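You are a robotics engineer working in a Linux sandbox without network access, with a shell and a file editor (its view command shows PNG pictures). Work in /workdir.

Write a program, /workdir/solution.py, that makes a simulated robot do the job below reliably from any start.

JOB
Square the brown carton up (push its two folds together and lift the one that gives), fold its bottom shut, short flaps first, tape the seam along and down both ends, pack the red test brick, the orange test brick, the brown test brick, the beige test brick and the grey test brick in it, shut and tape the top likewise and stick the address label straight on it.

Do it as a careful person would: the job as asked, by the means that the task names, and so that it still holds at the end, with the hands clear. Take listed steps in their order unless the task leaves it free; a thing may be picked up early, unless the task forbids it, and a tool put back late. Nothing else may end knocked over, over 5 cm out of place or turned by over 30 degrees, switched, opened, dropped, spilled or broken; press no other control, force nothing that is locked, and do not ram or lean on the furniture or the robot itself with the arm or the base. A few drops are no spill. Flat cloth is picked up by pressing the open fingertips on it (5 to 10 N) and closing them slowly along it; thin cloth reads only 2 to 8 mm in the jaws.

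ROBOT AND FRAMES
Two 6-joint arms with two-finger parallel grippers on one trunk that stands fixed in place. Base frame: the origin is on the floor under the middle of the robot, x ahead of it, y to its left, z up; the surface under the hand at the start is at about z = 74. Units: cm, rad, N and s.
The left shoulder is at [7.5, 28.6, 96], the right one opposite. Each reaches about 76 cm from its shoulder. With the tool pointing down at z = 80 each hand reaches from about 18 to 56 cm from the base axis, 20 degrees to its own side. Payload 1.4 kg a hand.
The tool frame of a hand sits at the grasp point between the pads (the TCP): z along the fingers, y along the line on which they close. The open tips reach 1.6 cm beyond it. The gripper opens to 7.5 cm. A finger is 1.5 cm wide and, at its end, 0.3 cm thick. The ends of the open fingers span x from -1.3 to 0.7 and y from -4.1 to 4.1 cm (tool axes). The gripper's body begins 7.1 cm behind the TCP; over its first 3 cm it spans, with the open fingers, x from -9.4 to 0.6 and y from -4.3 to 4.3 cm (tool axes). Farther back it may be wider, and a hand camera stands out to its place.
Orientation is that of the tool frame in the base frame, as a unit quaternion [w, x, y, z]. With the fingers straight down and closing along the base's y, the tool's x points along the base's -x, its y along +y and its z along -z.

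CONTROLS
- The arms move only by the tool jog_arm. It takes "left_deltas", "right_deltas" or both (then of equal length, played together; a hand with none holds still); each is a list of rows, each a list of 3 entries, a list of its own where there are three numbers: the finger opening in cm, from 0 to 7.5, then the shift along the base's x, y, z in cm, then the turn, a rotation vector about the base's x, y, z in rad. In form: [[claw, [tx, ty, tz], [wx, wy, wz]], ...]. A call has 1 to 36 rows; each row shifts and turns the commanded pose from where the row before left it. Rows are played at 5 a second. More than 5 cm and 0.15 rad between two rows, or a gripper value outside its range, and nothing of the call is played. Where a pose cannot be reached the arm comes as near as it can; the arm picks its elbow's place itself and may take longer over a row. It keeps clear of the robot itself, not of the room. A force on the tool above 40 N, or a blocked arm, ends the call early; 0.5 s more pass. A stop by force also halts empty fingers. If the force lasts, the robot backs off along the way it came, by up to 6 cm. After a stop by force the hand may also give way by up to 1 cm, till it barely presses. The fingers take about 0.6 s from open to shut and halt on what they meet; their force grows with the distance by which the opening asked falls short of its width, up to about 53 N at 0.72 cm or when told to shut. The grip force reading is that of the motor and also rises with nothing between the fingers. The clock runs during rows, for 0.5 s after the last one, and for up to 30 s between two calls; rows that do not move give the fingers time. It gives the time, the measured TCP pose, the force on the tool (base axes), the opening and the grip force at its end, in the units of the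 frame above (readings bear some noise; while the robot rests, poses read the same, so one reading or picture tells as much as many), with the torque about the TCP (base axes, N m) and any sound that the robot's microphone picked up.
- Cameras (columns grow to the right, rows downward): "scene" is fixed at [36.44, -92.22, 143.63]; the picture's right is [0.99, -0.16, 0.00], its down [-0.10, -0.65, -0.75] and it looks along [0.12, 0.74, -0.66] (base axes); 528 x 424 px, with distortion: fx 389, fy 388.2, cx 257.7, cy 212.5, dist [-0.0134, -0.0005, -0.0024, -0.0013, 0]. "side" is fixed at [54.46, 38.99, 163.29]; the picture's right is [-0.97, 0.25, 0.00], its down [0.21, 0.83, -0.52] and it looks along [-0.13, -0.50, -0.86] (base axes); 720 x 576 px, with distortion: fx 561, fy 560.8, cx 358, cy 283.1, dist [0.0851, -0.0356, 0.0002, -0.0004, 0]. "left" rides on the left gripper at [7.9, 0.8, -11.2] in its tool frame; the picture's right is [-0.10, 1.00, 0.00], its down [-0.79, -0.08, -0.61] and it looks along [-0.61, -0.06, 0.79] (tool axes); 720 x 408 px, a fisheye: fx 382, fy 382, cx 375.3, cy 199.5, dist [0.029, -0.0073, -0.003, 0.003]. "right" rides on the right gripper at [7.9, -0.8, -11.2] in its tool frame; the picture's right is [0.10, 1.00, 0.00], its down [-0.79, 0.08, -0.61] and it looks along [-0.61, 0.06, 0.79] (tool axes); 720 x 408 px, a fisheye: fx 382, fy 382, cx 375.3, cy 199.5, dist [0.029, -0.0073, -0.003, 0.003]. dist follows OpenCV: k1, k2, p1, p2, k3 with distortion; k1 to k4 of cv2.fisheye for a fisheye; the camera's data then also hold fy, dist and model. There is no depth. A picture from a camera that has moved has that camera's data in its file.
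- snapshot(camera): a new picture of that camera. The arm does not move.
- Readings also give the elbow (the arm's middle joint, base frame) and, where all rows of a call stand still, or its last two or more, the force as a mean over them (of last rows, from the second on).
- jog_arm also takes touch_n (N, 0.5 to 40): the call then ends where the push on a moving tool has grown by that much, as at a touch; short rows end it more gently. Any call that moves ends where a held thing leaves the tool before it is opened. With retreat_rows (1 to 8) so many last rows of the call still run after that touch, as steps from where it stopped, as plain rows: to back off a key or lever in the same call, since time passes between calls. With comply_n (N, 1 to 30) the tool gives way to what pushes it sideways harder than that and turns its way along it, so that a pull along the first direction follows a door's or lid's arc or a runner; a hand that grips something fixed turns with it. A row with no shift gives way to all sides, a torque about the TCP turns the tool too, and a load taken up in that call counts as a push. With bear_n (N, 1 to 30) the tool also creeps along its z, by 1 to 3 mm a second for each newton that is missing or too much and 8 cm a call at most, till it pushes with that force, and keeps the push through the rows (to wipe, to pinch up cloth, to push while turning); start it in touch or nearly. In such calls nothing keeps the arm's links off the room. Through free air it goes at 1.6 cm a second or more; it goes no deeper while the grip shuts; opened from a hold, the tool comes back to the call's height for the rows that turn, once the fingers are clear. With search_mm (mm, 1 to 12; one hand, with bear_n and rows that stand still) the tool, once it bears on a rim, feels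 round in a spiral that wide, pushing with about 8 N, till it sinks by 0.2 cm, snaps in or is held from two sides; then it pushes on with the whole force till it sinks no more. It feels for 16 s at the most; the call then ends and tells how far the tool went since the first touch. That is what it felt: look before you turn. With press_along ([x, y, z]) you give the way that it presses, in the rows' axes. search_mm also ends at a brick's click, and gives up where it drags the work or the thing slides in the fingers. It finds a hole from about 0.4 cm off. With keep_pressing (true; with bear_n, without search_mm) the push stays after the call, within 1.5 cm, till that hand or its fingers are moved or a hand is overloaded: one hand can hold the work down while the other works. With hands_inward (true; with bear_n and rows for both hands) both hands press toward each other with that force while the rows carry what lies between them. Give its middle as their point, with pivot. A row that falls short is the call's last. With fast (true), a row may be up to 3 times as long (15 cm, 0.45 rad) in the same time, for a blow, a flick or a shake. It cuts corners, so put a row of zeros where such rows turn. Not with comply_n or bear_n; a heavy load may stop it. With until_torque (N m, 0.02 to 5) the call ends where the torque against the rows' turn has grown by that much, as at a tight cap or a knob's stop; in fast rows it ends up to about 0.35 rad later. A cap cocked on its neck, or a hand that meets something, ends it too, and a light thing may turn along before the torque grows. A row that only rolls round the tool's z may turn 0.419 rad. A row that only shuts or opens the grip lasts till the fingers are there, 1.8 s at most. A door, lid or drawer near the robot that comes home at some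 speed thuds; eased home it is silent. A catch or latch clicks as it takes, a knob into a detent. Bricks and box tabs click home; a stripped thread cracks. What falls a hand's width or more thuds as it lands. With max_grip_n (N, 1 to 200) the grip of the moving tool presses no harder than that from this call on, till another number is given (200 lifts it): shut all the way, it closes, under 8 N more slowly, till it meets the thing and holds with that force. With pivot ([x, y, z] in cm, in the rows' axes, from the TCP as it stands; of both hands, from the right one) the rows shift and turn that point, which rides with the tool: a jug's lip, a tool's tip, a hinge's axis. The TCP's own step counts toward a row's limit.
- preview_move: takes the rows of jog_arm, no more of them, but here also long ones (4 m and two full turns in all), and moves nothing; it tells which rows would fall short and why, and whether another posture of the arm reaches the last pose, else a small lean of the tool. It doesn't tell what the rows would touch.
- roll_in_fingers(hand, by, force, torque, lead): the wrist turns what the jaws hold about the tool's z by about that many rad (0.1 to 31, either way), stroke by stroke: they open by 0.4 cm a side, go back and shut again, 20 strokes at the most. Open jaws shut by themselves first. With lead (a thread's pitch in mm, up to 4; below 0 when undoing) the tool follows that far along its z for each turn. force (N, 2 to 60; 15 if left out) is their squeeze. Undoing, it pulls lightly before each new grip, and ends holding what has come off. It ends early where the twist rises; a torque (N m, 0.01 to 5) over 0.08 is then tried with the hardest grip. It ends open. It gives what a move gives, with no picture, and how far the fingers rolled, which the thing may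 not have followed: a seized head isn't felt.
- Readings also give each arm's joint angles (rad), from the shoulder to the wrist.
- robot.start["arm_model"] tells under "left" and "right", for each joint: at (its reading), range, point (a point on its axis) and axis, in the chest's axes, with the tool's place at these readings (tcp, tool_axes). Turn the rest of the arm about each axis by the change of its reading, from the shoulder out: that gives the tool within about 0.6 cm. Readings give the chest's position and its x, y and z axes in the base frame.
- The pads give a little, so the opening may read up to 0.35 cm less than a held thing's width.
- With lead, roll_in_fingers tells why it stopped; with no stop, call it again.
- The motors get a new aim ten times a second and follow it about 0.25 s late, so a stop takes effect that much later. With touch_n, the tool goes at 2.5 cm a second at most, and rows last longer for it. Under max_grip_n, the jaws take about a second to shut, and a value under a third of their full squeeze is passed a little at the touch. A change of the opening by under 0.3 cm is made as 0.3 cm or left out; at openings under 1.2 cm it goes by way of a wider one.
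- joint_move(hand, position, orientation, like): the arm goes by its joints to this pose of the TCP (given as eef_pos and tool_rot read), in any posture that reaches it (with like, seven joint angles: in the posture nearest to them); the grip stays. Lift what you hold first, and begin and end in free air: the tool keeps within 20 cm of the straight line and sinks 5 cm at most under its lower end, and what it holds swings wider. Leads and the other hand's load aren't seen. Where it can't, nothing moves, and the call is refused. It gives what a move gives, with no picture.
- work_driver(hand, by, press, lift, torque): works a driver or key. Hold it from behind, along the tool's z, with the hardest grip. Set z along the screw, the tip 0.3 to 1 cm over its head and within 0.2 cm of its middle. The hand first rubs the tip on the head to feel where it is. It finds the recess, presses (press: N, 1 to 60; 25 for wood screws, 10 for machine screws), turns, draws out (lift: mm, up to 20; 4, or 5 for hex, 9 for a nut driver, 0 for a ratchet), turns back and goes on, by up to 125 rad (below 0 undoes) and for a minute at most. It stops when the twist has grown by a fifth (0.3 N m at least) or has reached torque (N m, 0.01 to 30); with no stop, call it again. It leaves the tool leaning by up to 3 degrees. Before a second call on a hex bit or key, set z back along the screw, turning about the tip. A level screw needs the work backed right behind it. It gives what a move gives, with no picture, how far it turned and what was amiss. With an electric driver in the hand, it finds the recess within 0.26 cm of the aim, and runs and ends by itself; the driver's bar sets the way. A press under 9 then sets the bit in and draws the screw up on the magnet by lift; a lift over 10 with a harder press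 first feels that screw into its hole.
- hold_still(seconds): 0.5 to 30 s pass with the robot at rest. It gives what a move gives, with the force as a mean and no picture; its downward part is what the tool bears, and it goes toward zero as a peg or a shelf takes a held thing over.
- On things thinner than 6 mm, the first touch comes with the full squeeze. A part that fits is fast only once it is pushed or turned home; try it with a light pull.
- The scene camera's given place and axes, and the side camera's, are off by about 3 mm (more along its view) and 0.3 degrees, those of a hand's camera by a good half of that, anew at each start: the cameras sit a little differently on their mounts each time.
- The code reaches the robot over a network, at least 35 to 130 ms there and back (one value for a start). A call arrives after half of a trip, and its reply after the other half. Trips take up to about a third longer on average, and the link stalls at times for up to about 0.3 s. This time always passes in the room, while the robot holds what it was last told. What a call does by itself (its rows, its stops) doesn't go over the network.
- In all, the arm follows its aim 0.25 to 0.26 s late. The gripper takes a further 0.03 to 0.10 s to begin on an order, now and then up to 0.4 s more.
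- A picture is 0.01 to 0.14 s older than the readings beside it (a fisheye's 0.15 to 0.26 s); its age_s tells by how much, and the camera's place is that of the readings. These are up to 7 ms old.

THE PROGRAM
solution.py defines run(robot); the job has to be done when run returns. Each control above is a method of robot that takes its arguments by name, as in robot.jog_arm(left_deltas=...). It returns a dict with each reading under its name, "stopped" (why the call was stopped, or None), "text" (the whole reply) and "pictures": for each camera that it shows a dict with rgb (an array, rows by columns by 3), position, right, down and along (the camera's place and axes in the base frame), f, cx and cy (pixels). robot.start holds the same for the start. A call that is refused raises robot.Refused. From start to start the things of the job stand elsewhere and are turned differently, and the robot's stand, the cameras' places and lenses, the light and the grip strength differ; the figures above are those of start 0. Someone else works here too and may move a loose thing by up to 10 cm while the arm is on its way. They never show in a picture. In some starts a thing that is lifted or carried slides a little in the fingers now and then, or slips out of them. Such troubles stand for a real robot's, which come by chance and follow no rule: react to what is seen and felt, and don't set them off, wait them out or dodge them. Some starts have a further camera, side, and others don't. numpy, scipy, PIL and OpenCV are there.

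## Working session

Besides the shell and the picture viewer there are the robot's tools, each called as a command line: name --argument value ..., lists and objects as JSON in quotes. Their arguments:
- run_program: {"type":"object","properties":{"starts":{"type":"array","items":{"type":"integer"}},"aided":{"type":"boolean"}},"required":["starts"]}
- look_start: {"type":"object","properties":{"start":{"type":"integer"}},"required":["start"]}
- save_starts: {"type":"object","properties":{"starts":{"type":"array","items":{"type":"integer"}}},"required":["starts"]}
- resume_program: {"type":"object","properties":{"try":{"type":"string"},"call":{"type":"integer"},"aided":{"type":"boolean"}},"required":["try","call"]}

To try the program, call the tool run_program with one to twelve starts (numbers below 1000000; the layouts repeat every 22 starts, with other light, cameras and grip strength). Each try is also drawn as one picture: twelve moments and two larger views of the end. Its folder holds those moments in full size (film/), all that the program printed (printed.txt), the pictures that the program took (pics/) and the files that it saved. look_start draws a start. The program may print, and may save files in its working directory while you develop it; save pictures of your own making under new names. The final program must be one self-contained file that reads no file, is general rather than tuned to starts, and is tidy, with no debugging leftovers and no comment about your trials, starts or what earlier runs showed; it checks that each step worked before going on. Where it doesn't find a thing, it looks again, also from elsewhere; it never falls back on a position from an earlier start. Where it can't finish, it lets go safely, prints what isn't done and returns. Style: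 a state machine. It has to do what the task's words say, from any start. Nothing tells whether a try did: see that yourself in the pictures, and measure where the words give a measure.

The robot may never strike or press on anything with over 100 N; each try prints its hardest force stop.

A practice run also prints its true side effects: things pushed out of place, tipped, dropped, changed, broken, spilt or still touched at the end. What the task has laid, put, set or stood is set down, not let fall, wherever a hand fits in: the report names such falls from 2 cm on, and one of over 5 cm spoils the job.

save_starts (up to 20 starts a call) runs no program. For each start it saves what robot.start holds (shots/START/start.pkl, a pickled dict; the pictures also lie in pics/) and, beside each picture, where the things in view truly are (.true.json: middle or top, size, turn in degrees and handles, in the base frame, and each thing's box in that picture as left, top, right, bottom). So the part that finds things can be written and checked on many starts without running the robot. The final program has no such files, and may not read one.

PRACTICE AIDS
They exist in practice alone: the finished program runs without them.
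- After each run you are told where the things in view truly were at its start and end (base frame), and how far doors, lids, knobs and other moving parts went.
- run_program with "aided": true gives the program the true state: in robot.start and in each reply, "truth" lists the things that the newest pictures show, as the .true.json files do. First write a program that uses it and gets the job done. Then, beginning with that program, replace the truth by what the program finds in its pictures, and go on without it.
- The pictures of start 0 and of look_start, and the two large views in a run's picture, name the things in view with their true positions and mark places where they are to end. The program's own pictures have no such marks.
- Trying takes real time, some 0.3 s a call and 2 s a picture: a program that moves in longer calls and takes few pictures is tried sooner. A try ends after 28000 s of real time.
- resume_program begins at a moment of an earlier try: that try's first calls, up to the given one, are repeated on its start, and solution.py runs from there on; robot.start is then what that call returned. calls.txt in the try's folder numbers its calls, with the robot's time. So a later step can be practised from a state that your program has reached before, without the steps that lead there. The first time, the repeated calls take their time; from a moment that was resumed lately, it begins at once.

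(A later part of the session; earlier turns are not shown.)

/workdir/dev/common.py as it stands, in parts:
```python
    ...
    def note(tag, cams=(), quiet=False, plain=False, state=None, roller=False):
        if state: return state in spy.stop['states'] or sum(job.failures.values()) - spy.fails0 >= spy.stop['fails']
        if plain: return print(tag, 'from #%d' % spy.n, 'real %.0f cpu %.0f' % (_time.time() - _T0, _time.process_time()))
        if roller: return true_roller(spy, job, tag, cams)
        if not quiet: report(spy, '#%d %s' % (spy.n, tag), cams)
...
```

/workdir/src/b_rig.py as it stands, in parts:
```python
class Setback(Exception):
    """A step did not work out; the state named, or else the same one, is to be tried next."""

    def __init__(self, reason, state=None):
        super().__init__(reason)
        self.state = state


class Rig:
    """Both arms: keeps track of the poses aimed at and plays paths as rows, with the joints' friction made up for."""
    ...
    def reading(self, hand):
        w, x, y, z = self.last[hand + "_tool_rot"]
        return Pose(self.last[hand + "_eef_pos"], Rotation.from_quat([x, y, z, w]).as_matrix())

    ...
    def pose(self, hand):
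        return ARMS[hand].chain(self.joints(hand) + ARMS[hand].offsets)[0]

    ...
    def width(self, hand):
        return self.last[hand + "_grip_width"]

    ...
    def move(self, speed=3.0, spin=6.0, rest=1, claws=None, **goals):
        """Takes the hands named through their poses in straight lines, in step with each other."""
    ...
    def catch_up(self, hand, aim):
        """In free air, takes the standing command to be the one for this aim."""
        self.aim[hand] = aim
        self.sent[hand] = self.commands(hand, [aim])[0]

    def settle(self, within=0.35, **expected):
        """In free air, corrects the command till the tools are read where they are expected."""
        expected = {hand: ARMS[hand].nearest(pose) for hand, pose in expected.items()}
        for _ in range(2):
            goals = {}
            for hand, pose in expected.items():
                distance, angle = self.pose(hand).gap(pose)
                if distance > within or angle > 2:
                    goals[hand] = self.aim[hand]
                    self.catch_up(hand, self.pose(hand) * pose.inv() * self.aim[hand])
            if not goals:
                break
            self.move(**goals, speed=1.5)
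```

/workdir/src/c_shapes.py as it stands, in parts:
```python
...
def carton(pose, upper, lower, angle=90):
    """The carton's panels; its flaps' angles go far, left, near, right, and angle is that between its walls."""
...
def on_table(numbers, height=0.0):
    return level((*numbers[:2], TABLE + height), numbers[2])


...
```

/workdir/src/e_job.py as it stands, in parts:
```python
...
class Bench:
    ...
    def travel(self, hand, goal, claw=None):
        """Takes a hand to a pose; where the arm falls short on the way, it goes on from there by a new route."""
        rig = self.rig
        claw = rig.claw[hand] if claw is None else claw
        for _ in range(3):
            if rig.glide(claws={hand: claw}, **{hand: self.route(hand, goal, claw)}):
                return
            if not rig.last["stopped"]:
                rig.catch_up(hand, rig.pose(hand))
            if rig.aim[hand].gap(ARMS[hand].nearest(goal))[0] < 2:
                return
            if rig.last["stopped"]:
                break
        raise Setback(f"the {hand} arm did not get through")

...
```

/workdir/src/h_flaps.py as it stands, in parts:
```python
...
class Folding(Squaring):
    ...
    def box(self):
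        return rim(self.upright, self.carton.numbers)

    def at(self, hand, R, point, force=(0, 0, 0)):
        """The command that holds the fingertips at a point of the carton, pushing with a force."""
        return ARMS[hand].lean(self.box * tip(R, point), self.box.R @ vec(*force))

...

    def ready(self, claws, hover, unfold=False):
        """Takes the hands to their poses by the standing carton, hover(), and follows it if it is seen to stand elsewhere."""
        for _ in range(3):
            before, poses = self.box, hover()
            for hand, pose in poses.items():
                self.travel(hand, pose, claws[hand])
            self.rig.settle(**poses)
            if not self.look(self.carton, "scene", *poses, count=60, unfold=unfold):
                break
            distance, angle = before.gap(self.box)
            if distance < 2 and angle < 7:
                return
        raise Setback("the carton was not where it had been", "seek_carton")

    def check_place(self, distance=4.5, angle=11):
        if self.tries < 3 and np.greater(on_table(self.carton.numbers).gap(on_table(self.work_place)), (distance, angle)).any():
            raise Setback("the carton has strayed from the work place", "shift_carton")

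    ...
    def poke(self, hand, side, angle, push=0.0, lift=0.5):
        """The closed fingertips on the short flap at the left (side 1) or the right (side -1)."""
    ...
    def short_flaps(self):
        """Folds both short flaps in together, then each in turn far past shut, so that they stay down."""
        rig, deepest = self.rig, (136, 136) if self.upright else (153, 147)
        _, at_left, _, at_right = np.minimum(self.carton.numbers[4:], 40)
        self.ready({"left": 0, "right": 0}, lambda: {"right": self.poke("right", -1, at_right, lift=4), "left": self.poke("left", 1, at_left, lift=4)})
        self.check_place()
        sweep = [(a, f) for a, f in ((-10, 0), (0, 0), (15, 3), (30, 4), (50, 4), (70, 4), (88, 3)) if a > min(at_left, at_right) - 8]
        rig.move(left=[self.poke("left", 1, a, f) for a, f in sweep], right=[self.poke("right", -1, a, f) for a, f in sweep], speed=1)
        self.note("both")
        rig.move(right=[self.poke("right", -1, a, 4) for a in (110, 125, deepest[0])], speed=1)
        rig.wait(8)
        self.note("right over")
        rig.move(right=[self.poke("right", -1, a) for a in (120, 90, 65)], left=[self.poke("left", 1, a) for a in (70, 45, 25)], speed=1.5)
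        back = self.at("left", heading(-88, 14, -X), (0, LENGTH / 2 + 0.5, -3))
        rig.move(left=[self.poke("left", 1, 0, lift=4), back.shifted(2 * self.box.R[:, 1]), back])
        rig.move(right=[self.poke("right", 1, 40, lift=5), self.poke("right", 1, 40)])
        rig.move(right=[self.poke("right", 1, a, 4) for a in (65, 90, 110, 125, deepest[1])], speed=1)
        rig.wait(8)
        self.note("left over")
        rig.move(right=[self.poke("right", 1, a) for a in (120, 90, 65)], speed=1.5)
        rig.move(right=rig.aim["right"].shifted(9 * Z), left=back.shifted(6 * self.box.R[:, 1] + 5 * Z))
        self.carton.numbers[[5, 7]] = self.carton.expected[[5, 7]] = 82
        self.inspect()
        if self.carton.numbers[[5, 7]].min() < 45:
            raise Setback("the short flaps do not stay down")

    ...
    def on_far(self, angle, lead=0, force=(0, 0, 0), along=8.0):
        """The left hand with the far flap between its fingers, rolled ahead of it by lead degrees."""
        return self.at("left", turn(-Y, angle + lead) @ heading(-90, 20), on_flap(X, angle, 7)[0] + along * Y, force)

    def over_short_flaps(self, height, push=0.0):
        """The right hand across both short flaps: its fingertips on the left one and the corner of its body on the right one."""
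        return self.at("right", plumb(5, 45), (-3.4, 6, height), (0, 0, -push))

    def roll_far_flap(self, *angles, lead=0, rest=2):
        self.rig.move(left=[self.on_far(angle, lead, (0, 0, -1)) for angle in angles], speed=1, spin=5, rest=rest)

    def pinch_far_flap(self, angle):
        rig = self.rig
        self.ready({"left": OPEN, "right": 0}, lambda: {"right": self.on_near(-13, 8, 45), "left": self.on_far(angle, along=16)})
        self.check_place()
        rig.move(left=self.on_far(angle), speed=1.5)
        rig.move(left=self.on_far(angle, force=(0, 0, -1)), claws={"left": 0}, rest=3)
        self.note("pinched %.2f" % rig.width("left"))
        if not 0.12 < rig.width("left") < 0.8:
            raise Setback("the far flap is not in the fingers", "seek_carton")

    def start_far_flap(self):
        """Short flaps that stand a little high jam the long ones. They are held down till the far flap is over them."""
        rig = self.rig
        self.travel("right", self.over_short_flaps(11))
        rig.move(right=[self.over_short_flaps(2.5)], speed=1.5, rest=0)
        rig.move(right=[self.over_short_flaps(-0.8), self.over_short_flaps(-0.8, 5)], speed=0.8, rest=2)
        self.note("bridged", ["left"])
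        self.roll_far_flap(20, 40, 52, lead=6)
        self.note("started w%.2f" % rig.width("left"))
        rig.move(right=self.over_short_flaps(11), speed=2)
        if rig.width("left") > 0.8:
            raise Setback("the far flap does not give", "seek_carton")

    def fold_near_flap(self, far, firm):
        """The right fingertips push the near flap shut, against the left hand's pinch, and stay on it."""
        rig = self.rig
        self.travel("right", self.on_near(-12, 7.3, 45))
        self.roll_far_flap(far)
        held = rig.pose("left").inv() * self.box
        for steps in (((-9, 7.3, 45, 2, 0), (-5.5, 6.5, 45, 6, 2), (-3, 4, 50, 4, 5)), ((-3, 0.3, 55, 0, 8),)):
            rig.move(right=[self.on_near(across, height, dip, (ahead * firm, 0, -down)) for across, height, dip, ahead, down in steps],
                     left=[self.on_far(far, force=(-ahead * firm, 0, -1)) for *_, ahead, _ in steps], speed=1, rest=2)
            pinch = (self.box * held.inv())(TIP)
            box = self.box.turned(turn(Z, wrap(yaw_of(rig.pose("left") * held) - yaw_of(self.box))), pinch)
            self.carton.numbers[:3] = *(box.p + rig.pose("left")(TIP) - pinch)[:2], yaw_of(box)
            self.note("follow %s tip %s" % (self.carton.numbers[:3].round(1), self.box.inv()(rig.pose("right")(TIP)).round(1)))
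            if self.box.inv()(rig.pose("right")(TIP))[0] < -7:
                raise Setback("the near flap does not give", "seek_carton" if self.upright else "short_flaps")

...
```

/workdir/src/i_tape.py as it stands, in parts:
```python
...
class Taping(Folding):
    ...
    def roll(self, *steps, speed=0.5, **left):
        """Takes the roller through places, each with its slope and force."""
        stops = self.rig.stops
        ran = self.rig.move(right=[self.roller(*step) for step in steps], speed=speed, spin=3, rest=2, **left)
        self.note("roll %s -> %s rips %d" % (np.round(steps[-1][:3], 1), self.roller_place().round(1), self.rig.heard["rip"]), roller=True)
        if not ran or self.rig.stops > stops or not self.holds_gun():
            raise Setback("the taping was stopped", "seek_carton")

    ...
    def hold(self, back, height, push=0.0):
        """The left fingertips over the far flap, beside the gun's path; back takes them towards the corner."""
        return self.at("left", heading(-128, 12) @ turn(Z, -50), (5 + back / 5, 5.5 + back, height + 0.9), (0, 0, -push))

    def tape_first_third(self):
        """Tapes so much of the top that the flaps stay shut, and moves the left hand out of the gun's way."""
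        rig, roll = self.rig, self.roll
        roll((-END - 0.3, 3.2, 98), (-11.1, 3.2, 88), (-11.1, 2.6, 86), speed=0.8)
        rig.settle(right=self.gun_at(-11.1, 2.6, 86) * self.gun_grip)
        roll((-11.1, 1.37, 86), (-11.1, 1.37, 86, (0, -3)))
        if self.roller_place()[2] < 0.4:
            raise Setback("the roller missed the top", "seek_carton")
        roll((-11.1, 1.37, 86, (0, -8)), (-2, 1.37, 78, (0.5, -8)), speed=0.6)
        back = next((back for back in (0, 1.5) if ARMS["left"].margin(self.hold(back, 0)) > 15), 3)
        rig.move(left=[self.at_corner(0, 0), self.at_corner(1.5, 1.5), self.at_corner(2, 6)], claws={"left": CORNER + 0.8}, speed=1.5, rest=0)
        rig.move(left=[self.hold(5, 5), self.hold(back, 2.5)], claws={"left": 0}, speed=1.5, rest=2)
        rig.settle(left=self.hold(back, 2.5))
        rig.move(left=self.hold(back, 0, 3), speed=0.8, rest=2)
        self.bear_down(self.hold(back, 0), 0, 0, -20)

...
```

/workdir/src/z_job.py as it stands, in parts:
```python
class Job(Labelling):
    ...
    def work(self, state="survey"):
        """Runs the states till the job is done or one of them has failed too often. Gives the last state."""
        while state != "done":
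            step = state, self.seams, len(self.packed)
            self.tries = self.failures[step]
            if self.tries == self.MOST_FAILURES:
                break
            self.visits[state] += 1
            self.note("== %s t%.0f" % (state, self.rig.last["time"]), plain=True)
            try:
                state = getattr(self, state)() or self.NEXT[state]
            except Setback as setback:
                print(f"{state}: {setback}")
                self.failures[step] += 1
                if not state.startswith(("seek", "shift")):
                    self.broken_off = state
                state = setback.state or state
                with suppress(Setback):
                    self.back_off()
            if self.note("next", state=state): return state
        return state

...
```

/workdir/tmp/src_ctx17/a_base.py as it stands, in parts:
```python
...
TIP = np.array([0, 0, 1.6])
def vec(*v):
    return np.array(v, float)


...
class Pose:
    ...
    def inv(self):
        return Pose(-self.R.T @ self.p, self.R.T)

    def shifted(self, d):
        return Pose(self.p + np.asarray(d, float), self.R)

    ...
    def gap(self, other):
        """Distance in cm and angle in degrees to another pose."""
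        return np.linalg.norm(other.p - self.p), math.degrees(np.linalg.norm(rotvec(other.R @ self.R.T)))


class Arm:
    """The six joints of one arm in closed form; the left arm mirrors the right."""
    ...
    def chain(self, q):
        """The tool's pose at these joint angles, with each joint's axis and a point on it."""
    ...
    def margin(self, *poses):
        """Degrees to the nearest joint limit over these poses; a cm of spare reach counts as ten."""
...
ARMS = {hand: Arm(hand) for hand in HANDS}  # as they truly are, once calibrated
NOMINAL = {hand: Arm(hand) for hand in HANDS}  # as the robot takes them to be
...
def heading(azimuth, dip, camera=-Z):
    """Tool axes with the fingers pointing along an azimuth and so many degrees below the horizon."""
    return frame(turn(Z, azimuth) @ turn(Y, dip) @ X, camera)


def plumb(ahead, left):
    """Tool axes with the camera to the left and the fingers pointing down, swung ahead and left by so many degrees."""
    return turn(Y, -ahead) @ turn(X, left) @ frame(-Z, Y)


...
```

```bash
cd /workdir && cp -r src tmp/src_ctx18 && python3 - <<'E'
def sub(p,a,b,n=1):
    s=open(p).read(); assert s.count(a)>=1,(p,a); open(p,'w').write(s.replace(a,b) if n==0 else s.replace(a,b,n))
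h='src/h_flaps.py'
sub(h,'''        rig.move(right=[self.poke("right", 1, 40, lift=5), self.poke("right", 1, 40)])
        rig.move(right=[self.poke("right", 1, a, 4) for a in (65, 90, 110, 125, deepest[1])], speed=1)
''','''        outside = self.poke("right", 1, 32, lift=5)
        rig.move(right=[outside.shifted(3 * Z - 9 * self.box.R[:, 1]), outside.shifted(3 * Z), outside, self.poke("right", 1, 32)])
        rig.move(right=[self.poke("right", 1, a, 4) for a in (50, 70, 90, 110, 125, deepest[1])], speed=1)
''')
sub(h,'''    def over_short_flaps(self, height, push=0.0):
        """The right hand across both short flaps: its fingertips on the left one and the corner of its body on the right one."""
        return self.at("right", plumb(5, 45), (-3.4, 6, height), (0, 0, -push))
''','''    def over_short_flaps(self, height, push=0.0, across=-3.4):
        """The right hand across both short flaps: its fingertips on the left one and the corner of its body on the right one."""
        return self.at("right", plumb(5, 45), (across, 6, height), (0, 0, -push))
''')
sub(h,'''self.on_far(angle, along=16)})
        self.check_place()
''','''self.on_far(angle, along=16)}, unfold=True)
        if self.carton.numbers[[5, 7]].min() < 40 and self.tries < 4:
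            raise Setback("a short flap stands open", "short_flaps")
''')
sub(h,'''        self.travel("right", self.over_short_flaps(11))
        rig.move(right=[self.over_short_flaps(2.5)], speed=1.5, rest=0)
        rig.move(right=[self.over_short_flaps(-0.8), self.over_short_flaps(-0.8, 5)], speed=0.8, rest=2)
        self.note("bridged", ["left"])
        self.roll_far_flap(20, 40, 52, lead=6)
        self.note("started w%.2f" % rig.width("left"))
        rig.move(right=self.over_short_flaps(11), speed=2)
        if rig.width("left") > 0.8:
            raise Setback("the far flap does not give", "seek_carton")
''','''        self.travel("right", self.over_short_flaps(11, across=0.5))
        rig.move(right=self.over_short_flaps(6.5, across=0.5), speed=1.2, rest=2)
        if self.box.inv()(rig.pose("right")(TIP))[2] > 8:
            raise Setback("the right hand did not get between the long flaps", "seek_carton")
        steps = ((3, 0, -1), (1.5, 0, -3.2), (-0.8, 0, -3.4), (-0.8, 5, -3.4))
        rig.move(right=[self.over_short_flaps(*step) for step in steps], speed=0.8, rest=2)
        self.note("bridged", ["left"])
        for angles in ((15, 28), (40, 52)):
            self.roll_far_flap(*angles, lead=6)
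            jammed = rig.width("left") > 0.6 or rig.pose("left").gap(self.on_far(angles[-1], 6))[0] > 2.5
            self.note("started w%.2f %.1f" % (rig.width("left"), rig.pose("left").gap(self.on_far(angles[-1], 6))[0]))
            if jammed:
                self.roll_far_flap(*range(angles[0], 0, -15), 0)
                break
        rig.move(right=self.over_short_flaps(11), speed=2)
        if jammed:
            raise Setback("the far flap does not give", "seek_carton", then="short_flaps")
''')
sub(h,'''    def ready(self, claws, hover, unfold=False):
        """Takes the hands to their poses by the standing carton, hover(), and follows it if it is seen to stand elsewhere."""
        for _ in range(3):
            before, poses = self.box, hover()
''','''    def ready(self, claws, hover, unfold=False):
        """Takes the hands to their poses by the standing carton, hover(), and follows it if it is seen to stand elsewhere."""
        for _ in range(3):
            self.check_place(14, 25)
            before, poses = self.box, hover()
''')
sub(h,'''        if self.tries < 3 and np.greater(on_table(self.carton.numbers).gap(on_table(self.work_place)), (distance, angle)).any():
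''','''        """The carton has to stand at the work place; the more often a step has failed, the less exactly."""
        if (on_table(self.carton.numbers).gap(on_table(self.work_place)) > vec(distance, angle) * max(1, self.tries - 1)).any():
''')
sub(h,'''            raise Setback("a short flap stands open", "short_flaps")
''','''            raise Setback("a short flap stands open", "short_flaps")
        self.check_place()
''')
sub(h,'''"seek_carton" if self.upright else "short_flaps")''','''"seek_carton", then=None if self.upright else "short_flaps")''')
sub('src/b_rig.py','''    """A step did not work out; the state named, or else the same one, is to be tried next."""

    def __init__(self, reason, state=None):
        super().__init__(reason)
        self.state = state
''','''    """A step did not work out; the state named, or else the same one, is to be tried next.

    A state that only looks or tidies up leads back to the one that failed, or to the one named as then."""

    def __init__(self, reason, state=None, then=None):
        super().__init__(reason)
        self.state, self.then = state, then
''')
sub('src/z_job.py','self.broken_off = state\n','self.broken_off = setback.then or state\n')
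sub('src/b_rig.py','''    def settle(self''','''    def unwind(self, hand):
        """Lifts an arm a little, by its joints, and turns those that have been pushed to their ends back into range."""
        joints = np.clip(self.joints(hand) - (0, 4, 0, 0, 0, 0), *(Arm.LIMITS + (8, -8)).T)
        goal = NOMINAL[hand].chain(joints)[0]
        with suppress(self.robot.Refused):
            self.last = self.robot.joint_move(hand=hand, position=goal.p.tolist(), like=np.insert(np.radians(joints), 2, 0).tolist(),
                                              orientation=np.roll(Rotation.from_matrix(goal.R).as_quat(), 1).tolist())
        self.aim[hand], self.sent[hand] = self.pose(hand), self.reading(hand)

    def settle(self''')
sub('src/e_job.py','''            if not rig.last["stopped"]:
                rig.catch_up(hand, rig.pose(hand))
''','''            if NOMINAL[hand].margin(rig.reading(hand)) < 0.3:
                rig.unwind(hand)
            elif not rig.last["stopped"]:
                rig.catch_up(hand, rig.pose(hand))
''')
t='src/i_tape.py'
sub(t,'heading(-128, 12)','heading(-131, 12)')
sub(t,'''        back = next((back for back in (0, 1.5) if ARMS["left"].margin(self.hold(back, 0)) > 15), 3)
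''','''        back = 1.5 if ARMS["left"].margin(self.hold(1.5, 0)) > 15 else 3
''')
E
sed -n '/def crease_flaps/,/self.ready/p' src/h_flaps.py | tail -2; cat src/j_pack.py | sed -n '28,240p'
```

```text
        rig, (_, at_left, _, at_right) = self.rig, np.minimum(self.carton.numbers[4:], CREASE)
        self.ready({"left": OPEN, "right": 5}, lambda: {"left": VIEW_CARTON["left"], "right": self.by_right_flap(at_right, 11)})
        (4.2, (4, -2.4), ((4.0, 4.0, 22), (-2.4, -2.4, 0))))


class Packing(Taping):
    """Turning the carton upright and putting the bricks in it."""

    def lay_over(self):
        """The fingertips squeeze the end walls near an upper corner; lifted there, the carton swings on to its side."""
        rig, y = self.rig, self.work_place[1]
        self.check_place()
        self.squeeze_ends(lambda *push: at_end_walls(self.box * Pose((-6.5, 0, -5)), (-115, 20), (20, 22), *push))
        lifted = (at_end_walls(level((38.5, y - 2, TABLE + 15), 8), (-100, 18), (35, 26)),
                  at_end_walls(level((40, y - 2, TABLE + 22), 6), (-90, 18), (34, 35)))
        rig.move(**in_step(*lifted), speed=1, spin=3, rest=2)
        self.note("lifted", ["scene"])
        end = partial(at_end_walls, level((46, y - 1, TABLE + WIDTH - 2.4), 6), (-90, 18), (40, 28))
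        rig.move(**in_step(at_end_walls(level((43.5, y - 1.5, TABLE + 21.5), 6), (-90, 18), (34, 35)), end()), speed=0.7, spin=3, rest=2)
        self.note("lowered", ["scene"])
        rig.move(**in_step(end(0), end(0, 3)), speed=1, spin=3, rest=2)
        self.carton = Thing(lying_shape, (46, y - 1, 6, 90), (1,))
        self.travel("left", VIEW_CARTON["left"], OPEN)
        if not self.look(self.carton, "left", "scene", count=60):
            raise Setback("the carton does not lie on its side", "seek_carton")

    def stand_upright(self):
        self.tip_up(WALL / 2 + BOARD, 5)
        self.carton, self.upright = standing(True, self.work_place, SPREAD), True
        self.inspect()

    def comfort(self, hand, pose, blocks):
        """1 where a hand has reach and room to spare for a brick, and below 0 where it has not enough."""
        margin = ARMS[hand].margin(pose, pose.shifted(HOVER * Z))
        if margin < 4:
            return margin / 8 - 1
        balls = arm_balls(hand, pose, 6.5)
        return min(margin / 8, ease(hand, pose) / 8, clearance(balls, blocks) / 1.2, clearance(balls[balls[:, 3] > 0.7], ROOM) / 1.2, 1)

    def choose(self, place, blocks, ways):
        """Of the ways to take a brick (cost, hand, grip's numbers, ...), the best one and its merit."""
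        best = (-np.inf, None)
        for cost, hand, grip, *rest in sorted(ways, key=lambda way: way[0]):
            if 1 - cost <= best[0]:
                break
            merit = self.comfort(hand, brick_at(place) * brick_grip(*grip), blocks) - cost
            best = max(best, (merit, (hand, grip, *rest)), key=lambda way: way[0])
        return best

    def packing_grips(self):
        """The ways in which the right hand can take a brick so that it goes into a row that is not yet full."""
        return [(abs(skew) / 60 + abs(more) / 30, "right", (side, lean + more, offset, skew), row)
                for row, (_, (lean, offset), slots) in enumerate(ROWS) if list(self.packed.values()).count(row) < len(slots)
                for side in (1, -1) for skew in (0, 12, -12) for more in (0, 6, -6)]

    def scoop(self, hand, pose):
        """With tilted jaws, the lower fingertip slides up to the brick on the table, so that the upper one gets well behind it."""
        rise = pose.R[2, 1]
        across = unit(pose.R[:, 1] * (rise, rise, 0))
        low = ARMS[hand].lean(pose.shifted((2.5 * abs(rise) - 1.3) * Z), -2 * Z)
        self.rig.move(**{hand: [pose.shifted(height * Z - 0.6 * across) for height in (3.5, 1.3)]}, speed=1.2, rest=0)
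        self.rig.move(**{hand: [low.shifted(-0.6 * across), low.shifted(1.0 * across)]}, speed=0.4, rest=2)

    def pick_brick(self, colour, hand, grip):
        rig, thing = self.rig, self.bricks[colour]
        claw = min(OPEN, 6.5 + np.abs(grip[3:]).sum() / 16)
        before = brick_at(thing.numbers)
        self.travel(other(hand), ASIDE[other(hand)], OPEN)
        self.travel(hand, (before * brick_grip(*grip)).shifted(HOVER * Z), claw)
        rig.settle(**{hand: (before * brick_grip(*grip)).shifted(HOVER * Z)})
        rest = [one for one in self.bricks.values() if one is not thing]
        found = self.look(thing, hand, wide=18, others=self.carton.parts() + [part for one in rest for part in one.parts()])
        if not found or any(np.linalg.norm(one.numbers[:2] - thing.numbers[:2]) < 3.5 for one in rest):
            raise Setback(f"the {colour} brick was not where it had been", "seek_bricks")
        if np.greater(before.gap(brick_at(thing.numbers)), (2, 12)).any():
            raise Setback(f"the {colour} brick has been moved")
        pose = brick_at(thing.numbers) * brick_grip(*grip)
        if abs(pose.R[2, 1]) < 0.2:
            rig.move(**{hand: [pose.shifted(3.5 * Z), pose]}, speed=1.2, rest=2)
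        else:
            self.scoop(hand, pose)
        rig.grip(hand, 0)
        self.loads[hand], self.brick_grip = brick(brick_grip(*grip[:3]).inv(), colour), grip[:3]
        if rig.width(hand) > 2.8:
            rig.move(**{hand: pose.shifted(4.5 * Z)}, speed=1.5)
        self.note("picked %s w%.2f" % (colour, rig.width(hand)))
        self.check_brick(hand)

    def check_brick(self, hand):
        if not 2.8 < self.rig.width(hand) < 5.2 or "left the tool" in self.rig.last["text"]:
            self.rig.grip(hand, 6.5)
            self.loads[hand] = []
            raise Setback("the brick is not in the hand", "seek_bricks")

    def pass_brick(self, colour, blocks):
        """Picks a brick up, to be set down where the right hand can take it for packing."""
        thing = self.bricks[colour]
        ways = [(abs(lean) / 150 + abs(offset) / 20 + abs(skew) / 60 + abs(tilt) / 45 + self.tries % 3 * (side == 1) / 10, hand, (side, lean, offset, skew, tilt))
                for hand in HANDS for side in (1, -1) for lean in (0, 15, -15, 30, -30, -45) for offset in (0, 2.2, -2.2)
                for skew in (0, 14, -14, 28, -28) for tilt in (0, 8, -8, 16, -16, 24, -24)]
        merit, (hand, grip) = self.choose(thing.numbers, blocks, ways)
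        best = (-np.inf, None)
        for x, y in sorted(itertools.product(range(35, 54, 3), range(-9, 16, 3)), key=lambda p: math.hypot(p[0] - 40, p[1] - 1)):
            for yaw in sorted(range(0, 360, 20), key=lambda a: abs(wrap(a - thing.numbers[2]))):
                points = body_points(brick_shape(colour, (x, y, yaw))[:1])
                worth = min(points[:, 0].min() - 32.5, self.comfort(hand, brick_at((x, y, yaw)) * brick_grip(*grip[:3]), blocks))
                if worth > best[0]:
                    worth = min(worth, clearance(points, blocks) / 2.5, self.choose((x, y, yaw), blocks, self.packing_grips())[0])
                    best = max(best, (worth, vec(x, y, yaw)), key=lambda spot: spot[0])
            if best[0] > 0.9:
                break
        self.note("pass %s %s %s %.2f to %s %.2f" % (colour, hand, grip, merit, best[1], best[0]))
        self.pick_brick(colour, hand, grip)
        self.errand = colour, hand, best[1]

    def lay_brick_down(self, colour, blocks):
        """Tips a brick that stands on end over with the closed fingertips, towards free table."""
        x, y, yaw = self.bricks[colour].numbers

        def stroke(way, spin, lean):
            R = turn(Z, spin) @ turn(Y, lean) @ frame(-Z, X)
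            return [level((x, y, TABLE), way) * tip(R, (along, 0, height)) for along, height in ((-5.5, 12), (-5.5, 7.3), (3.2, 7.3), (3.2, 12))]

        def merit(choice):
            hand, way, spin, lean = choice
            lands = on_table((x, y, way))(6.5 * X)
            points = body_points(brick_shape(colour, (*lands[:2], way)))
            room = min(points[:, 0].min() - 30, clearance(points, blocks), *(self.comfort(hand, pose, blocks) for pose in stroke(way, spin, lean)[1:3]))
            return room - math.hypot(lands[0] - 45, lands[1] - 5) / 100 - abs(lean) / 200

        hand, *way = sorted(itertools.product(HANDS, (yaw, yaw + 180), (0, 90, 180, 270), (0, 20, -20)), key=merit)[-1 - self.tries // 2]
        self.note("tip %s %s %s %.2f" % (colour, hand, way, merit((hand, *way))))
        self.travel(other(hand), ASIDE[other(hand)], OPEN)
        self.travel(hand, stroke(*way)[0], 0)
        self.rig.settle(**{hand: stroke(*way)[0]})
        self.rig.move(**{hand: stroke(*way)}, speed=1)

    def set_brick(self):
        """Sets the brick that is being passed down on the table."""
        rig, (colour, hand, place) = self.rig, self.errand
        pose = brick_at(place) * brick_grip(*self.brick_grip)
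        self.check_brick(hand)
        self.travel(hand, pose.shifted(4.5 * Z))
        self.check_brick(hand)
        rig.settle(**{hand: pose.shifted(4.5 * Z)})
        rig.move(**{hand: pose.shifted(1.2 * Z)}, speed=1.2, rest=0)
        rig.move(**{hand: pose.shifted(-0.3 * Z)}, speed=0.4, rest=2)
        rig.grip(hand, 6.5)
        self.loads[hand], self.bricks[colour].numbers = [], place.copy()
        self.visits[colour] += 1
        rig.move(**{hand: pose.shifted(HOVER * Z)}, speed=2)

    def put_brick(self):
        """Lowers the brick in the right hand between the open flaps and sets it on the carton's floor."""
        rig, (colour, row) = self.rig, self.errand
        along, (lean, offset), slots = ROWS[row]
        across, pushed, tilt = slots[list(self.packed.values()).count(row)]
        grip = brick_grip(1, lean, offset)

        def lying(across, along, height, tilt):
            edge = BRICK[1] / 2 * abs(math.sin(math.radians(tilt)))
            return self.box * Pose((across, along, BOARD - WALL + BRICK[2] / 2 + height + 0.85 * edge), turn(Y, -tilt) @ turn(Z, 90))

        def way_in():
            return [lying(1, along / 3, 20.5, 22) * grip, lying(across / 3, along * 0.6, 12, 6 + tilt / 3) * grip,
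                    lying(across * 0.8, along * 0.9, 7, tilt) * grip, lying(across, along, 4, tilt) * grip]

        for _ in range(3):
            before = self.box
            self.check_brick("right")
            self.travel("right", way_in()[0])
            self.check_brick("right")
            rig.settle(right=way_in()[0])
            held = Thing(partial(held_brick, colour, rig.pose("right") * grip.inv()), np.zeros(6), (1, 0.2, 0.7, 3, 8, 3))
            shots = self.eyes.shoot("right", "scene")
            self.eyes.fit([held], shots[:1], (1.5, 1.0, 0.6, 0.3))
            if self.eyes.refind(self.carton, shots, 60, held.parts(), unfold=False) and np.less(before.gap(self.box), (2, 7)).all():
                break
        else:
            raise Setback("the carton was not where it had been", "seek_carton")
        self.note("held %s %d/%d" % (held.numbers, held.matched, held.seen))
        along -= np.clip(held.numbers[0], -1.2, 1.2) / 2 if held.sure(20) else 0
        rig.move(right=way_in()[1:], speed=2, spin=4, rest=0)
        self.check_brick("right")
        rig.move(right=[lying(across, along, 1, tilt) * grip], speed=1, rest=0)
        rig.move(right=[lying(place, along, 0, tilt) * grip for place in (across, pushed)], speed=0.4, rest=2)
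        for shift in (1.2, 2.0):
            if (rig.pose("right") * grip.inv()).p[2] > lying(across, along, 1.7, tilt).p[2]:
                self.note("rides on another")
                rig.move(right=[lying(across - shift, along + shift * (row - 0.5), height, tilt) * grip for height in (2, 0)], speed=0.4, rest=2)
        self.note("down %s" % (self.box.inv() * rig.pose("right") * grip.inv()).p.round(1), ["right"])
        rig.grip("right", 5.3)
        self.loads["right"], self.packed[colour] = [], row
        del self.bricks[colour]
        rig.move(right=rig.aim["right"] * Pose(-3 * Z), speed=1, rest=0)
        rig.move(right=way_in()[-2::-1], speed=2.5)

    def pack(self):
        """Picks up the next brick, for the carton or for a place from which it can be packed."""
        colour = next((colour for colour in BRICK_COLOURS if colour not in self.packed), None)
        if colour is None:
            return "short_flaps"
        self.check_place()
        blocks = self.obstacles(colour) + blocks_of(self.carton.parts())
        if self.bricks[colour].parts()[0][0].p[2] > TABLE + 4:
            self.lay_brick_down(colour, blocks)
            raise Setback(f"the {colour} brick stood on end", "seek_bricks")
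        merit, (_, grip, row) = self.choose(self.bricks[colour].numbers, blocks, self.packing_grips())
        if merit < 0.55 - 0.25 * self.visits[colour]:
            self.pass_brick(colour, blocks)
            return "set_brick"
        self.note("pack %s %s row %d %.2f" % (colour, grip, row, merit))
        self.pick_brick(colour, "right", grip)
        self.errand = colour, row
        return "put_brick"
```

```bash
cd /workdir && wc -l src/*.py && cat src/z_job.py && cat src/e_job.py
```

```text
   203 src/a_base.py
   176 src/b_rig.py
    65 src/c_clear.py
   165 src/c_shapes.py
   336 src/d_eyes.py
   169 src/e_job.py
    79 src/f_gun.py
   218 src/g_square.py
   284 src/h_flaps.py
   195 src/i_tape.py
   240 src/j_pack.py
   130 src/k_label.py
   141 src/z_job.py
  2401 total


class Job(Labelling):
    """The state machine. A state that works out leads to the one that it returns, or else to the next in NEXT."""

    NEXT = {"survey": "clear_gun", "clear_gun": "slide_carton", "slide_carton": "open_carton", "open_carton": "square",
            "square": "stand_up", "stand_up": "stage_gun", "stage_gun": "crease_flaps", "crease_flaps": "short_flaps",
            "short_flaps": "long_flaps", "long_flaps": "shut_flaps", "shut_flaps": "tape", "tape": "stow_gun",
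            "stow_gun": "check_tape", "lay_over": "stand_upright", "stand_upright": "pack", "set_brick": "pack",
            "put_brick": "pack", "fetch_label": "stick_label", "stick_label": "rub_label", "rub_label": "return_gun",
            "return_gun": "done"}
    MOST_FAILURES = 7

    def back_off(self):
        """Takes the load off the hands and draws empty ones back from whatever they are at."""
        rig = self.rig
        for hand in HANDS:
            pose = rig.pose(hand)
            if self.loads[hand] or (self.holding and hand == "left"):
                continue
            if rig.aim[hand].gap(pose)[0] > 1.5 or clearance(self.balls(hand, pose), self.surroundings()) < 2:
                rig.move(**{hand: pose}, speed=2, claws={hand: max(rig.claw[hand], 2.5)})
                rig.move(**{hand: (pose * Pose(-4 * Z)).shifted(3 * Z)}, speed=1.5)

    def look_round(self, **views):
        """Pictures from all cameras, with the hands named a little farther from their poses at each new attempt."""
        for hand, pose in views.items():
            self.travel(hand, pose.shifted(vec(-2, 0, 1.5) * (self.tries % 4)), None if self.loads[hand] else OPEN)
        self.rig.wait(0.5)
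        return self.eyes.shoot(*self.eyes.errors)

    def seek_gun(self):
        """Looks for the gun all over its side of the table, then goes back to the step that needed it."""
        found = self.find_gun(self.look_round(right=VIEWS[0][1].shifted(vec(3, -4, 2))), 180)
        if not found:
            raise Setback("the tape gun was not found")
        self.gun = found
        return self.broken_off

    def seek_bricks(self):
        """Looks for the bricks that are not yet packed on the table, and for those that are not there in the carton."""
        shots = self.look_round(left=VIEWS[self.tries % 2][0], right=Pose((40, -22, 104), plumb(25, 10)))
        shots += self.look_round(left=VIEWS[2][0], right=VIEW_CARTON["right"])
        self.eyes.refind(self.carton, shots, 60)
        self.bricks = {}
        self.find_bricks(shots, STANCES)
        for colour in set(BRICK_COLOURS) - {*self.bricks, *self.packed}:
            fallen = Thing(partial(brick_shape, colour), (*self.carton.numbers[:2], 0))
            if not self.eyes.best([fallen], shots, 9, 90, 1.0, self.carton.parts()).sure(20, 0.4):
                raise Setback(f"the {colour} brick was not found")
            self.packed[colour] = self.packing_grips()[0][-1]
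        return "pack"

    def seek_label(self):
        """Looks for the label on its feeder, and else on the carton."""
        shots = self.look_round(left=VIEW_CARTON["left"].shifted(12 * Y), right=VIEW_CARTON["right"])
        found = self.find_label(shots)
        if found:
            self.label = found
            return "fetch_label"
        if self.eyes.best([Thing(stuck_label, self.carton.numbers[:3] + (0, 0, 90))], shots, 10, 30).sure(40):
            return "return_gun"
        raise Setback("the label was not found")

    def seek_carton(self):
        """Finds where the carton is and which way up, and picks the step that goes on from there."""
        was, here = self.broken_off, self.carton.numbers[:3]
        self.holding = False
        self.back_off()
        self.stow_gun()
        shots = self.look_round(**VIEW_CARTON)
        if was in ("slide_carton", "open_carton", "square", "stand_up"):
            guesses = {state: Thing(tube_shape, (*here, angle), (20,), hinges=[3])
                       for state, angle in (("slide_carton", 2), ("square", 40), ("stand_up", 85))}
            guesses.update({"stage_gun": standing(False, here, SPREAD)} if was == "stand_up" else {})
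        elif was in ("lay_over", "stand_upright"):
            guesses = {"lay_over": standing(False, here, SHUT), "stand_upright": Thing(lying_shape, (*here, 90), (1,)),
                       "pack": standing(True, here, SPREAD)}
        else:
            guesses = {was: standing(self.upright, here, self.carton.numbers[4:])}
        found = [state for state, thing in guesses.items() if self.eyes.refind(thing, shots, 100, wide=15)]
        if not found:
            raise Setback("the carton was not found")
        state = max(found, key=lambda state: guesses[state].matched ** 2 / guesses[state].seen)
        self.carton, self.upright = guesses[state], self.upright or state == "pack"
        if self.carton.shape is tube_shape:
            angle = self.carton.numbers[3]
            return "slide_carton" if angle < 8 else "square" if angle < 74 else "stand_up"
        return state

    def work(self, state="survey"):
        """Runs the states till the job is done or one of them has failed too often. Gives the last state."""
        while state != "done":
            step = state, self.seams, len(self.packed)
            self.tries = self.failures[step]
            if self.tries == self.MOST_FAILURES:
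                break
            self.visits[state] += 1
            self.note("== %s t%.0f" % (state, self.rig.last["time"]), plain=True)
            try:
                state = getattr(self, state)() or self.NEXT[state]
            except Setback as setback:
                print(f"{state}: {setback}")
                self.failures[step] += 1
                if not state.startswith(("seek", "shift")):
                    self.broken_off = setback.then or state
                state = setback.state or state
                with suppress(Setback):
                    self.back_off()
            if self.note("next", state=state): return state
        return state

    def leave(self):
        """Sets down what the hands still hold and takes them clear of everything."""
        self.holding = False
        with suppress(Setback):
            self.back_off()
        with suppress(Setback):
            self.stow_gun()
        for hand in HANDS:
            with suppress(Setback):
                if self.loads[hand] and self.rig.width(hand) > 2.8:
                    self.errand = self.errand[0], hand, self.bricks[self.errand[0]].numbers
                    self.set_brick()
                self.travel(hand, REST[hand], None if self.loads[hand] else OPEN)

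    def report(self, state):
        steps = {"squaring the carton up": self.visits["stage_gun"], "shutting and taping the bottom": self.seams > 0,
                 **{f"packing the {colour} brick": colour in self.packed for colour in BRICK_COLOURS},
                 "shutting and taping the top": self.seams > 1, "sticking the label on": self.visits["return_gun"],
                 "putting the tape gun back": state == "done" or self.gun_home is None}
        left = [step for step, done in steps.items() if not done]
        print(f"Gave up at {state}. Not done: {', '.join(left)}." if left else "The carton is packed, taped and labelled.")


def run(robot):
    job = Job(robot)
    state = job.work()
    if state != "survey":
        job.leave()
    job.report(state)


def other(hand):
    return HANDS[hand == "left"]


def body_points(parts):
    """Spheres of no size along the edges of a thing's parts."""
    points = np.vstack([pose(prism.points[::2]) for pose, prism in parts])
    return np.c_[points, np.zeros(len(points))]


VIEWS = (  # poses of the left and the right hand from which their cameras cover the table
    (Pose((33, 24, 100), heading(-5, 72)), Pose((33, -52, 100), heading(-15, 75))),
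    (Pose((42, 28, 98), frame((0.2, -0.2, -1), Y)), Pose((44, -28, 98), frame((0.25, 0, -1), Y))),
    (Pose((42, 6, 98), frame((0.3, 0, -1), (-0.5, -1, 0))), Pose((38, -44, 97), heading(55, 62))),
    (Pose((40, 10, 97), heading(-72, 52)), Pose((28, -36, 97), heading(10, 52))),
)


REST = {"left": Pose((34, 20, 108), heading(-40, 40)), "right": Pose((28, -52, 108), heading(10, 40))}
ROOM = [Block(Pose((55, -20, TABLE - 5)), (66, 200, 10)), Block(Pose((83, 0, 90)), (20, 80, 40))]  # the table, the instruction card


class Bench:
    """What is known about the things on the table, and the ways of finding them."""

    def __init__(self, robot):
        self.robot, self.rig = robot, Rig(robot)
        self.eyes = Eyes(robot, self.rig)
        self.carton = self.gun = self.label = self.gun_grip = self.gun_home = self.work_place = None
        self.label_grip = self.label_along = self.brick_grip = self.errand = None
        self.bricks, self.packed = {}, {}  # the bricks on the table, and the rows of those in the carton
        self.upright = self.holding = False  # whether the carton's top is up, and whether the left hand holds its flaps shut
        self.seams = 0
        self.visits, self.failures, self.tries, self.broken_off = Counter(), Counter(), 0, None
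        self.loads = {hand: [] for hand in HANDS}  # the parts of what each hand holds, in its own frame

    def find_bricks(self, shots, stances=("flat",)):
        for colour in BRICK_COLOURS:
            if colour in self.bricks or colour in self.packed:
                continue
            spots, fits = self.eyes.spots(colour, shots, (22, 78, -25, 52), TABLE + 2.5, 4, 3), []
            for stance in stances:
                guesses = [Thing(partial(brick_shape, colour, stance=stance), (*spot, 0)) for spot in spots]
                found = self.eyes.best(guesses, shots, 3, 90, 0.75, self.carton.parts())
                if found and found.sure(20 * math.sqrt(len(shots))):
                    fits.append(found)
                    if found.sure(0, 0.88):
                        break
            if fits:
                self.bricks[colour] = max(fits, key=lambda fit: fit.matched ** 2 / fit.seen)

    def find_gun(self, shots, spin=60):
        spots = self.eyes.spots("plastic", shots, (28, 85, -92, -20), TABLE + 5.5, 5, 3)
        found = self.eyes.best([Thing(gun_shape, (*spot, 15)) for spot in spots], shots, 2.25, spin, 0.75, self.carton.parts())
        return found if found and found.sure(40) else None

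    def find_label(self, shots):
        spots = self.eyes.spots("white", shots, (46, 76, -15, 35), TABLE + LABEL_HEIGHT, 6, 4)
        found = self.eyes.best([Thing(label_shape, (*spot, 0)) for spot in spots], shots, 3, 50, 0.75)
        return found if found and found.sure(60, 0.7) else None

    def survey(self):
        """Looks at the table from several sides, finds everything and calibrates the arms on it."""
        rig, eyes = self.rig, self.eyes
        shots = [eyes.develop(name, picture) for name, picture in rig.last.get("pictures", {}).items() if name in eyes.errors]
        self.bricks = {}
        for left, right in VIEWS:
            lower = -2.0 * self.tries * Z
            rig.glide(left=left.shifted(lower), right=right.shifted(lower))
            rig.wait(0.5)
            shots += eyes.shoot("scene", *HANDS)
        fixed = [shot for shot in shots if shot.name not in HANDS]
        self.carton = eyes.best([Thing(flat_shape, (45, -17, 10))], fixed[-2:], 21, 32, 1.5)
        if not self.carton.sure(60):
            raise Setback("the carton was not found")
        self.find_bricks(fixed[:4])
        self.gun = self.find_gun(fixed[-2:])
        if not eyes.calibrate([t for t in (self.carton, self.gun, *self.bricks.values()) if t], shots):
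            raise Setback("the hands' cameras could not be matched with the table")
        self.bricks = {colour: thing for colour, thing in self.bricks.items() if thing.sure(150, 0.65)}
        self.find_bricks(shots)
        self.gun = self.gun if self.gun and self.gun.sure(150) else self.find_gun(shots)
        self.label = self.find_label(shots)
        if not self.gun or not self.label or len(self.bricks) < len(BRICK_COLOURS):
            raise Setback("not everything was found")

    def obstacles(self, *but):
        """Blocks for the bricks on the table, the label feeder and the label that sticks out of it."""
        feeder = on_table(self.label.numbers, FEEDER[2] / 2)
        bricks = blocks_of(thing.parts()[0] for colour, thing in self.bricks.items() if colour not in but)
        return [*bricks, Block(feeder * Pose(2.6 * X), FEEDER), Block(feeder, (11.4, 7.6, LABEL_HEIGHT))]

    def surroundings(self):
        """Blocks for all that a hand has to keep clear of."""
        gun = [] if self.gun_grip else blocks_of(self.gun.parts()[:2] + self.gun.parts()[3:])
        carried = {prism.colour for parts in self.loads.values() for _, prism in parts}
        return ROOM + self.obstacles(*carried) + gun + blocks_of(self.carton.parts())

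    def balls(self, hand, pose, claw=None):
        """Spheres that fill an arm and what it holds."""
        balls = arm_balls(hand, pose, self.rig.claw[hand] if claw is None else claw)
        if self.loads[hand]:
            balls = np.vstack([balls, body_points([(pose * place, prism) for place, prism in self.loads[hand]])])
        return balls

    def route(self, hand, goal, claw):
        """The plainest way to a pose that keeps a hand clear of the things and of the other arm."""
        rig, blocks, start = self.rig, self.surroundings(), self.rig.aim[hand]
        others = self.balls(other(hand), rig.aim[other(hand)])

        @lru_cache(maxsize=None)
        def room(a, b):
            poses = ARMS[hand].swing(a, b)
            sweep = [self.balls(hand, pose, claw) for pose in poses]
            return min(clearance(np.vstack(sweep), blocks), min(apart(balls, others) for balls in sweep[::-2]) - 2, 0.8 * ease(hand, *poses[::-2]) + 1)

        leaving, arriving = ([[], *([end.shifted(rise * Z)] for rise in (6, 13, 20)), [(end * Pose(-7 * Z)).shifted(4 * Z)]] for end in (start, goal))
        routes = [a + via + b + [goal] for via in ([], [REST[hand]]) for a in leaving for b in arriving]
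        enough, best = min(3.2 if self.loads[hand] else 2.5, room(goal, goal) - 0.2), (-np.inf, None)
        for route in sorted(routes, key=len):
            gap = min(room(a, b) for a, b in zip([start] + route, route))
            if gap > best[0] + 0.2:
                best = (gap, route)
            if gap >= enough:
                break
        self.note("travel %s %.1f via %d" % (hand, best[0], len(best[1]) - 1), quiet=best[0] >= 1.5)
        if best[0] < min(0, room(start, start), room(goal, goal)) - 2 - self.tries:
            raise Setback(f"the {hand} arm has no clear way", "seek_carton" if self.visits["slide_carton"] else None)
        return best[1]

    def travel(self, hand, goal, claw=None):
        """Takes a hand to a pose; where the arm falls short on the way, it goes on from there by a new route."""
        rig = self.rig
        claw = rig.claw[hand] if claw is None else claw
        for _ in range(3):
            if rig.glide(claws={hand: claw}, **{hand: self.route(hand, goal, claw)}):
                return
            if NOMINAL[hand].margin(rig.reading(hand)) < 0.3:
                rig.unwind(hand)
            elif not rig.last["stopped"]:
                rig.catch_up(hand, rig.pose(hand))
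            if rig.aim[hand].gap(ARMS[hand].nearest(goal))[0] < 2:
                return
            if rig.last["stopped"]:
                break
        raise Setback(f"the {hand} arm did not get through")

    def look(self, thing, *cameras, count=40, **options):
        """Fits a thing to new pictures from the cameras named, and if they don't show it, from all cameras."""
        shots = self.eyes.shoot(*cameras)
        if self.eyes.refind(thing, shots, count, **options):
            return True
        shots += self.eyes.shoot(*(name for name in self.eyes.errors if name not in cameras))
        return self.eyes.refind(thing, shots, count, **options)

    def approach(self, hand, thing, hover, claw, cameras=None, **options):
        """Takes a hand to its pose by a thing, hover(), and follows the thing if it is seen to lie elsewhere."""
        for _ in range(4):
            pose = hover()
            self.travel(hand, pose, claw)
            self.rig.settle(**{hand: pose})
            if not self.look(thing, *(cameras or [hand]), **options):
                return False
            distance, angle = pose.gap(hover())
            if distance < 1.5 and angle < 8:
                return True
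        return False
```

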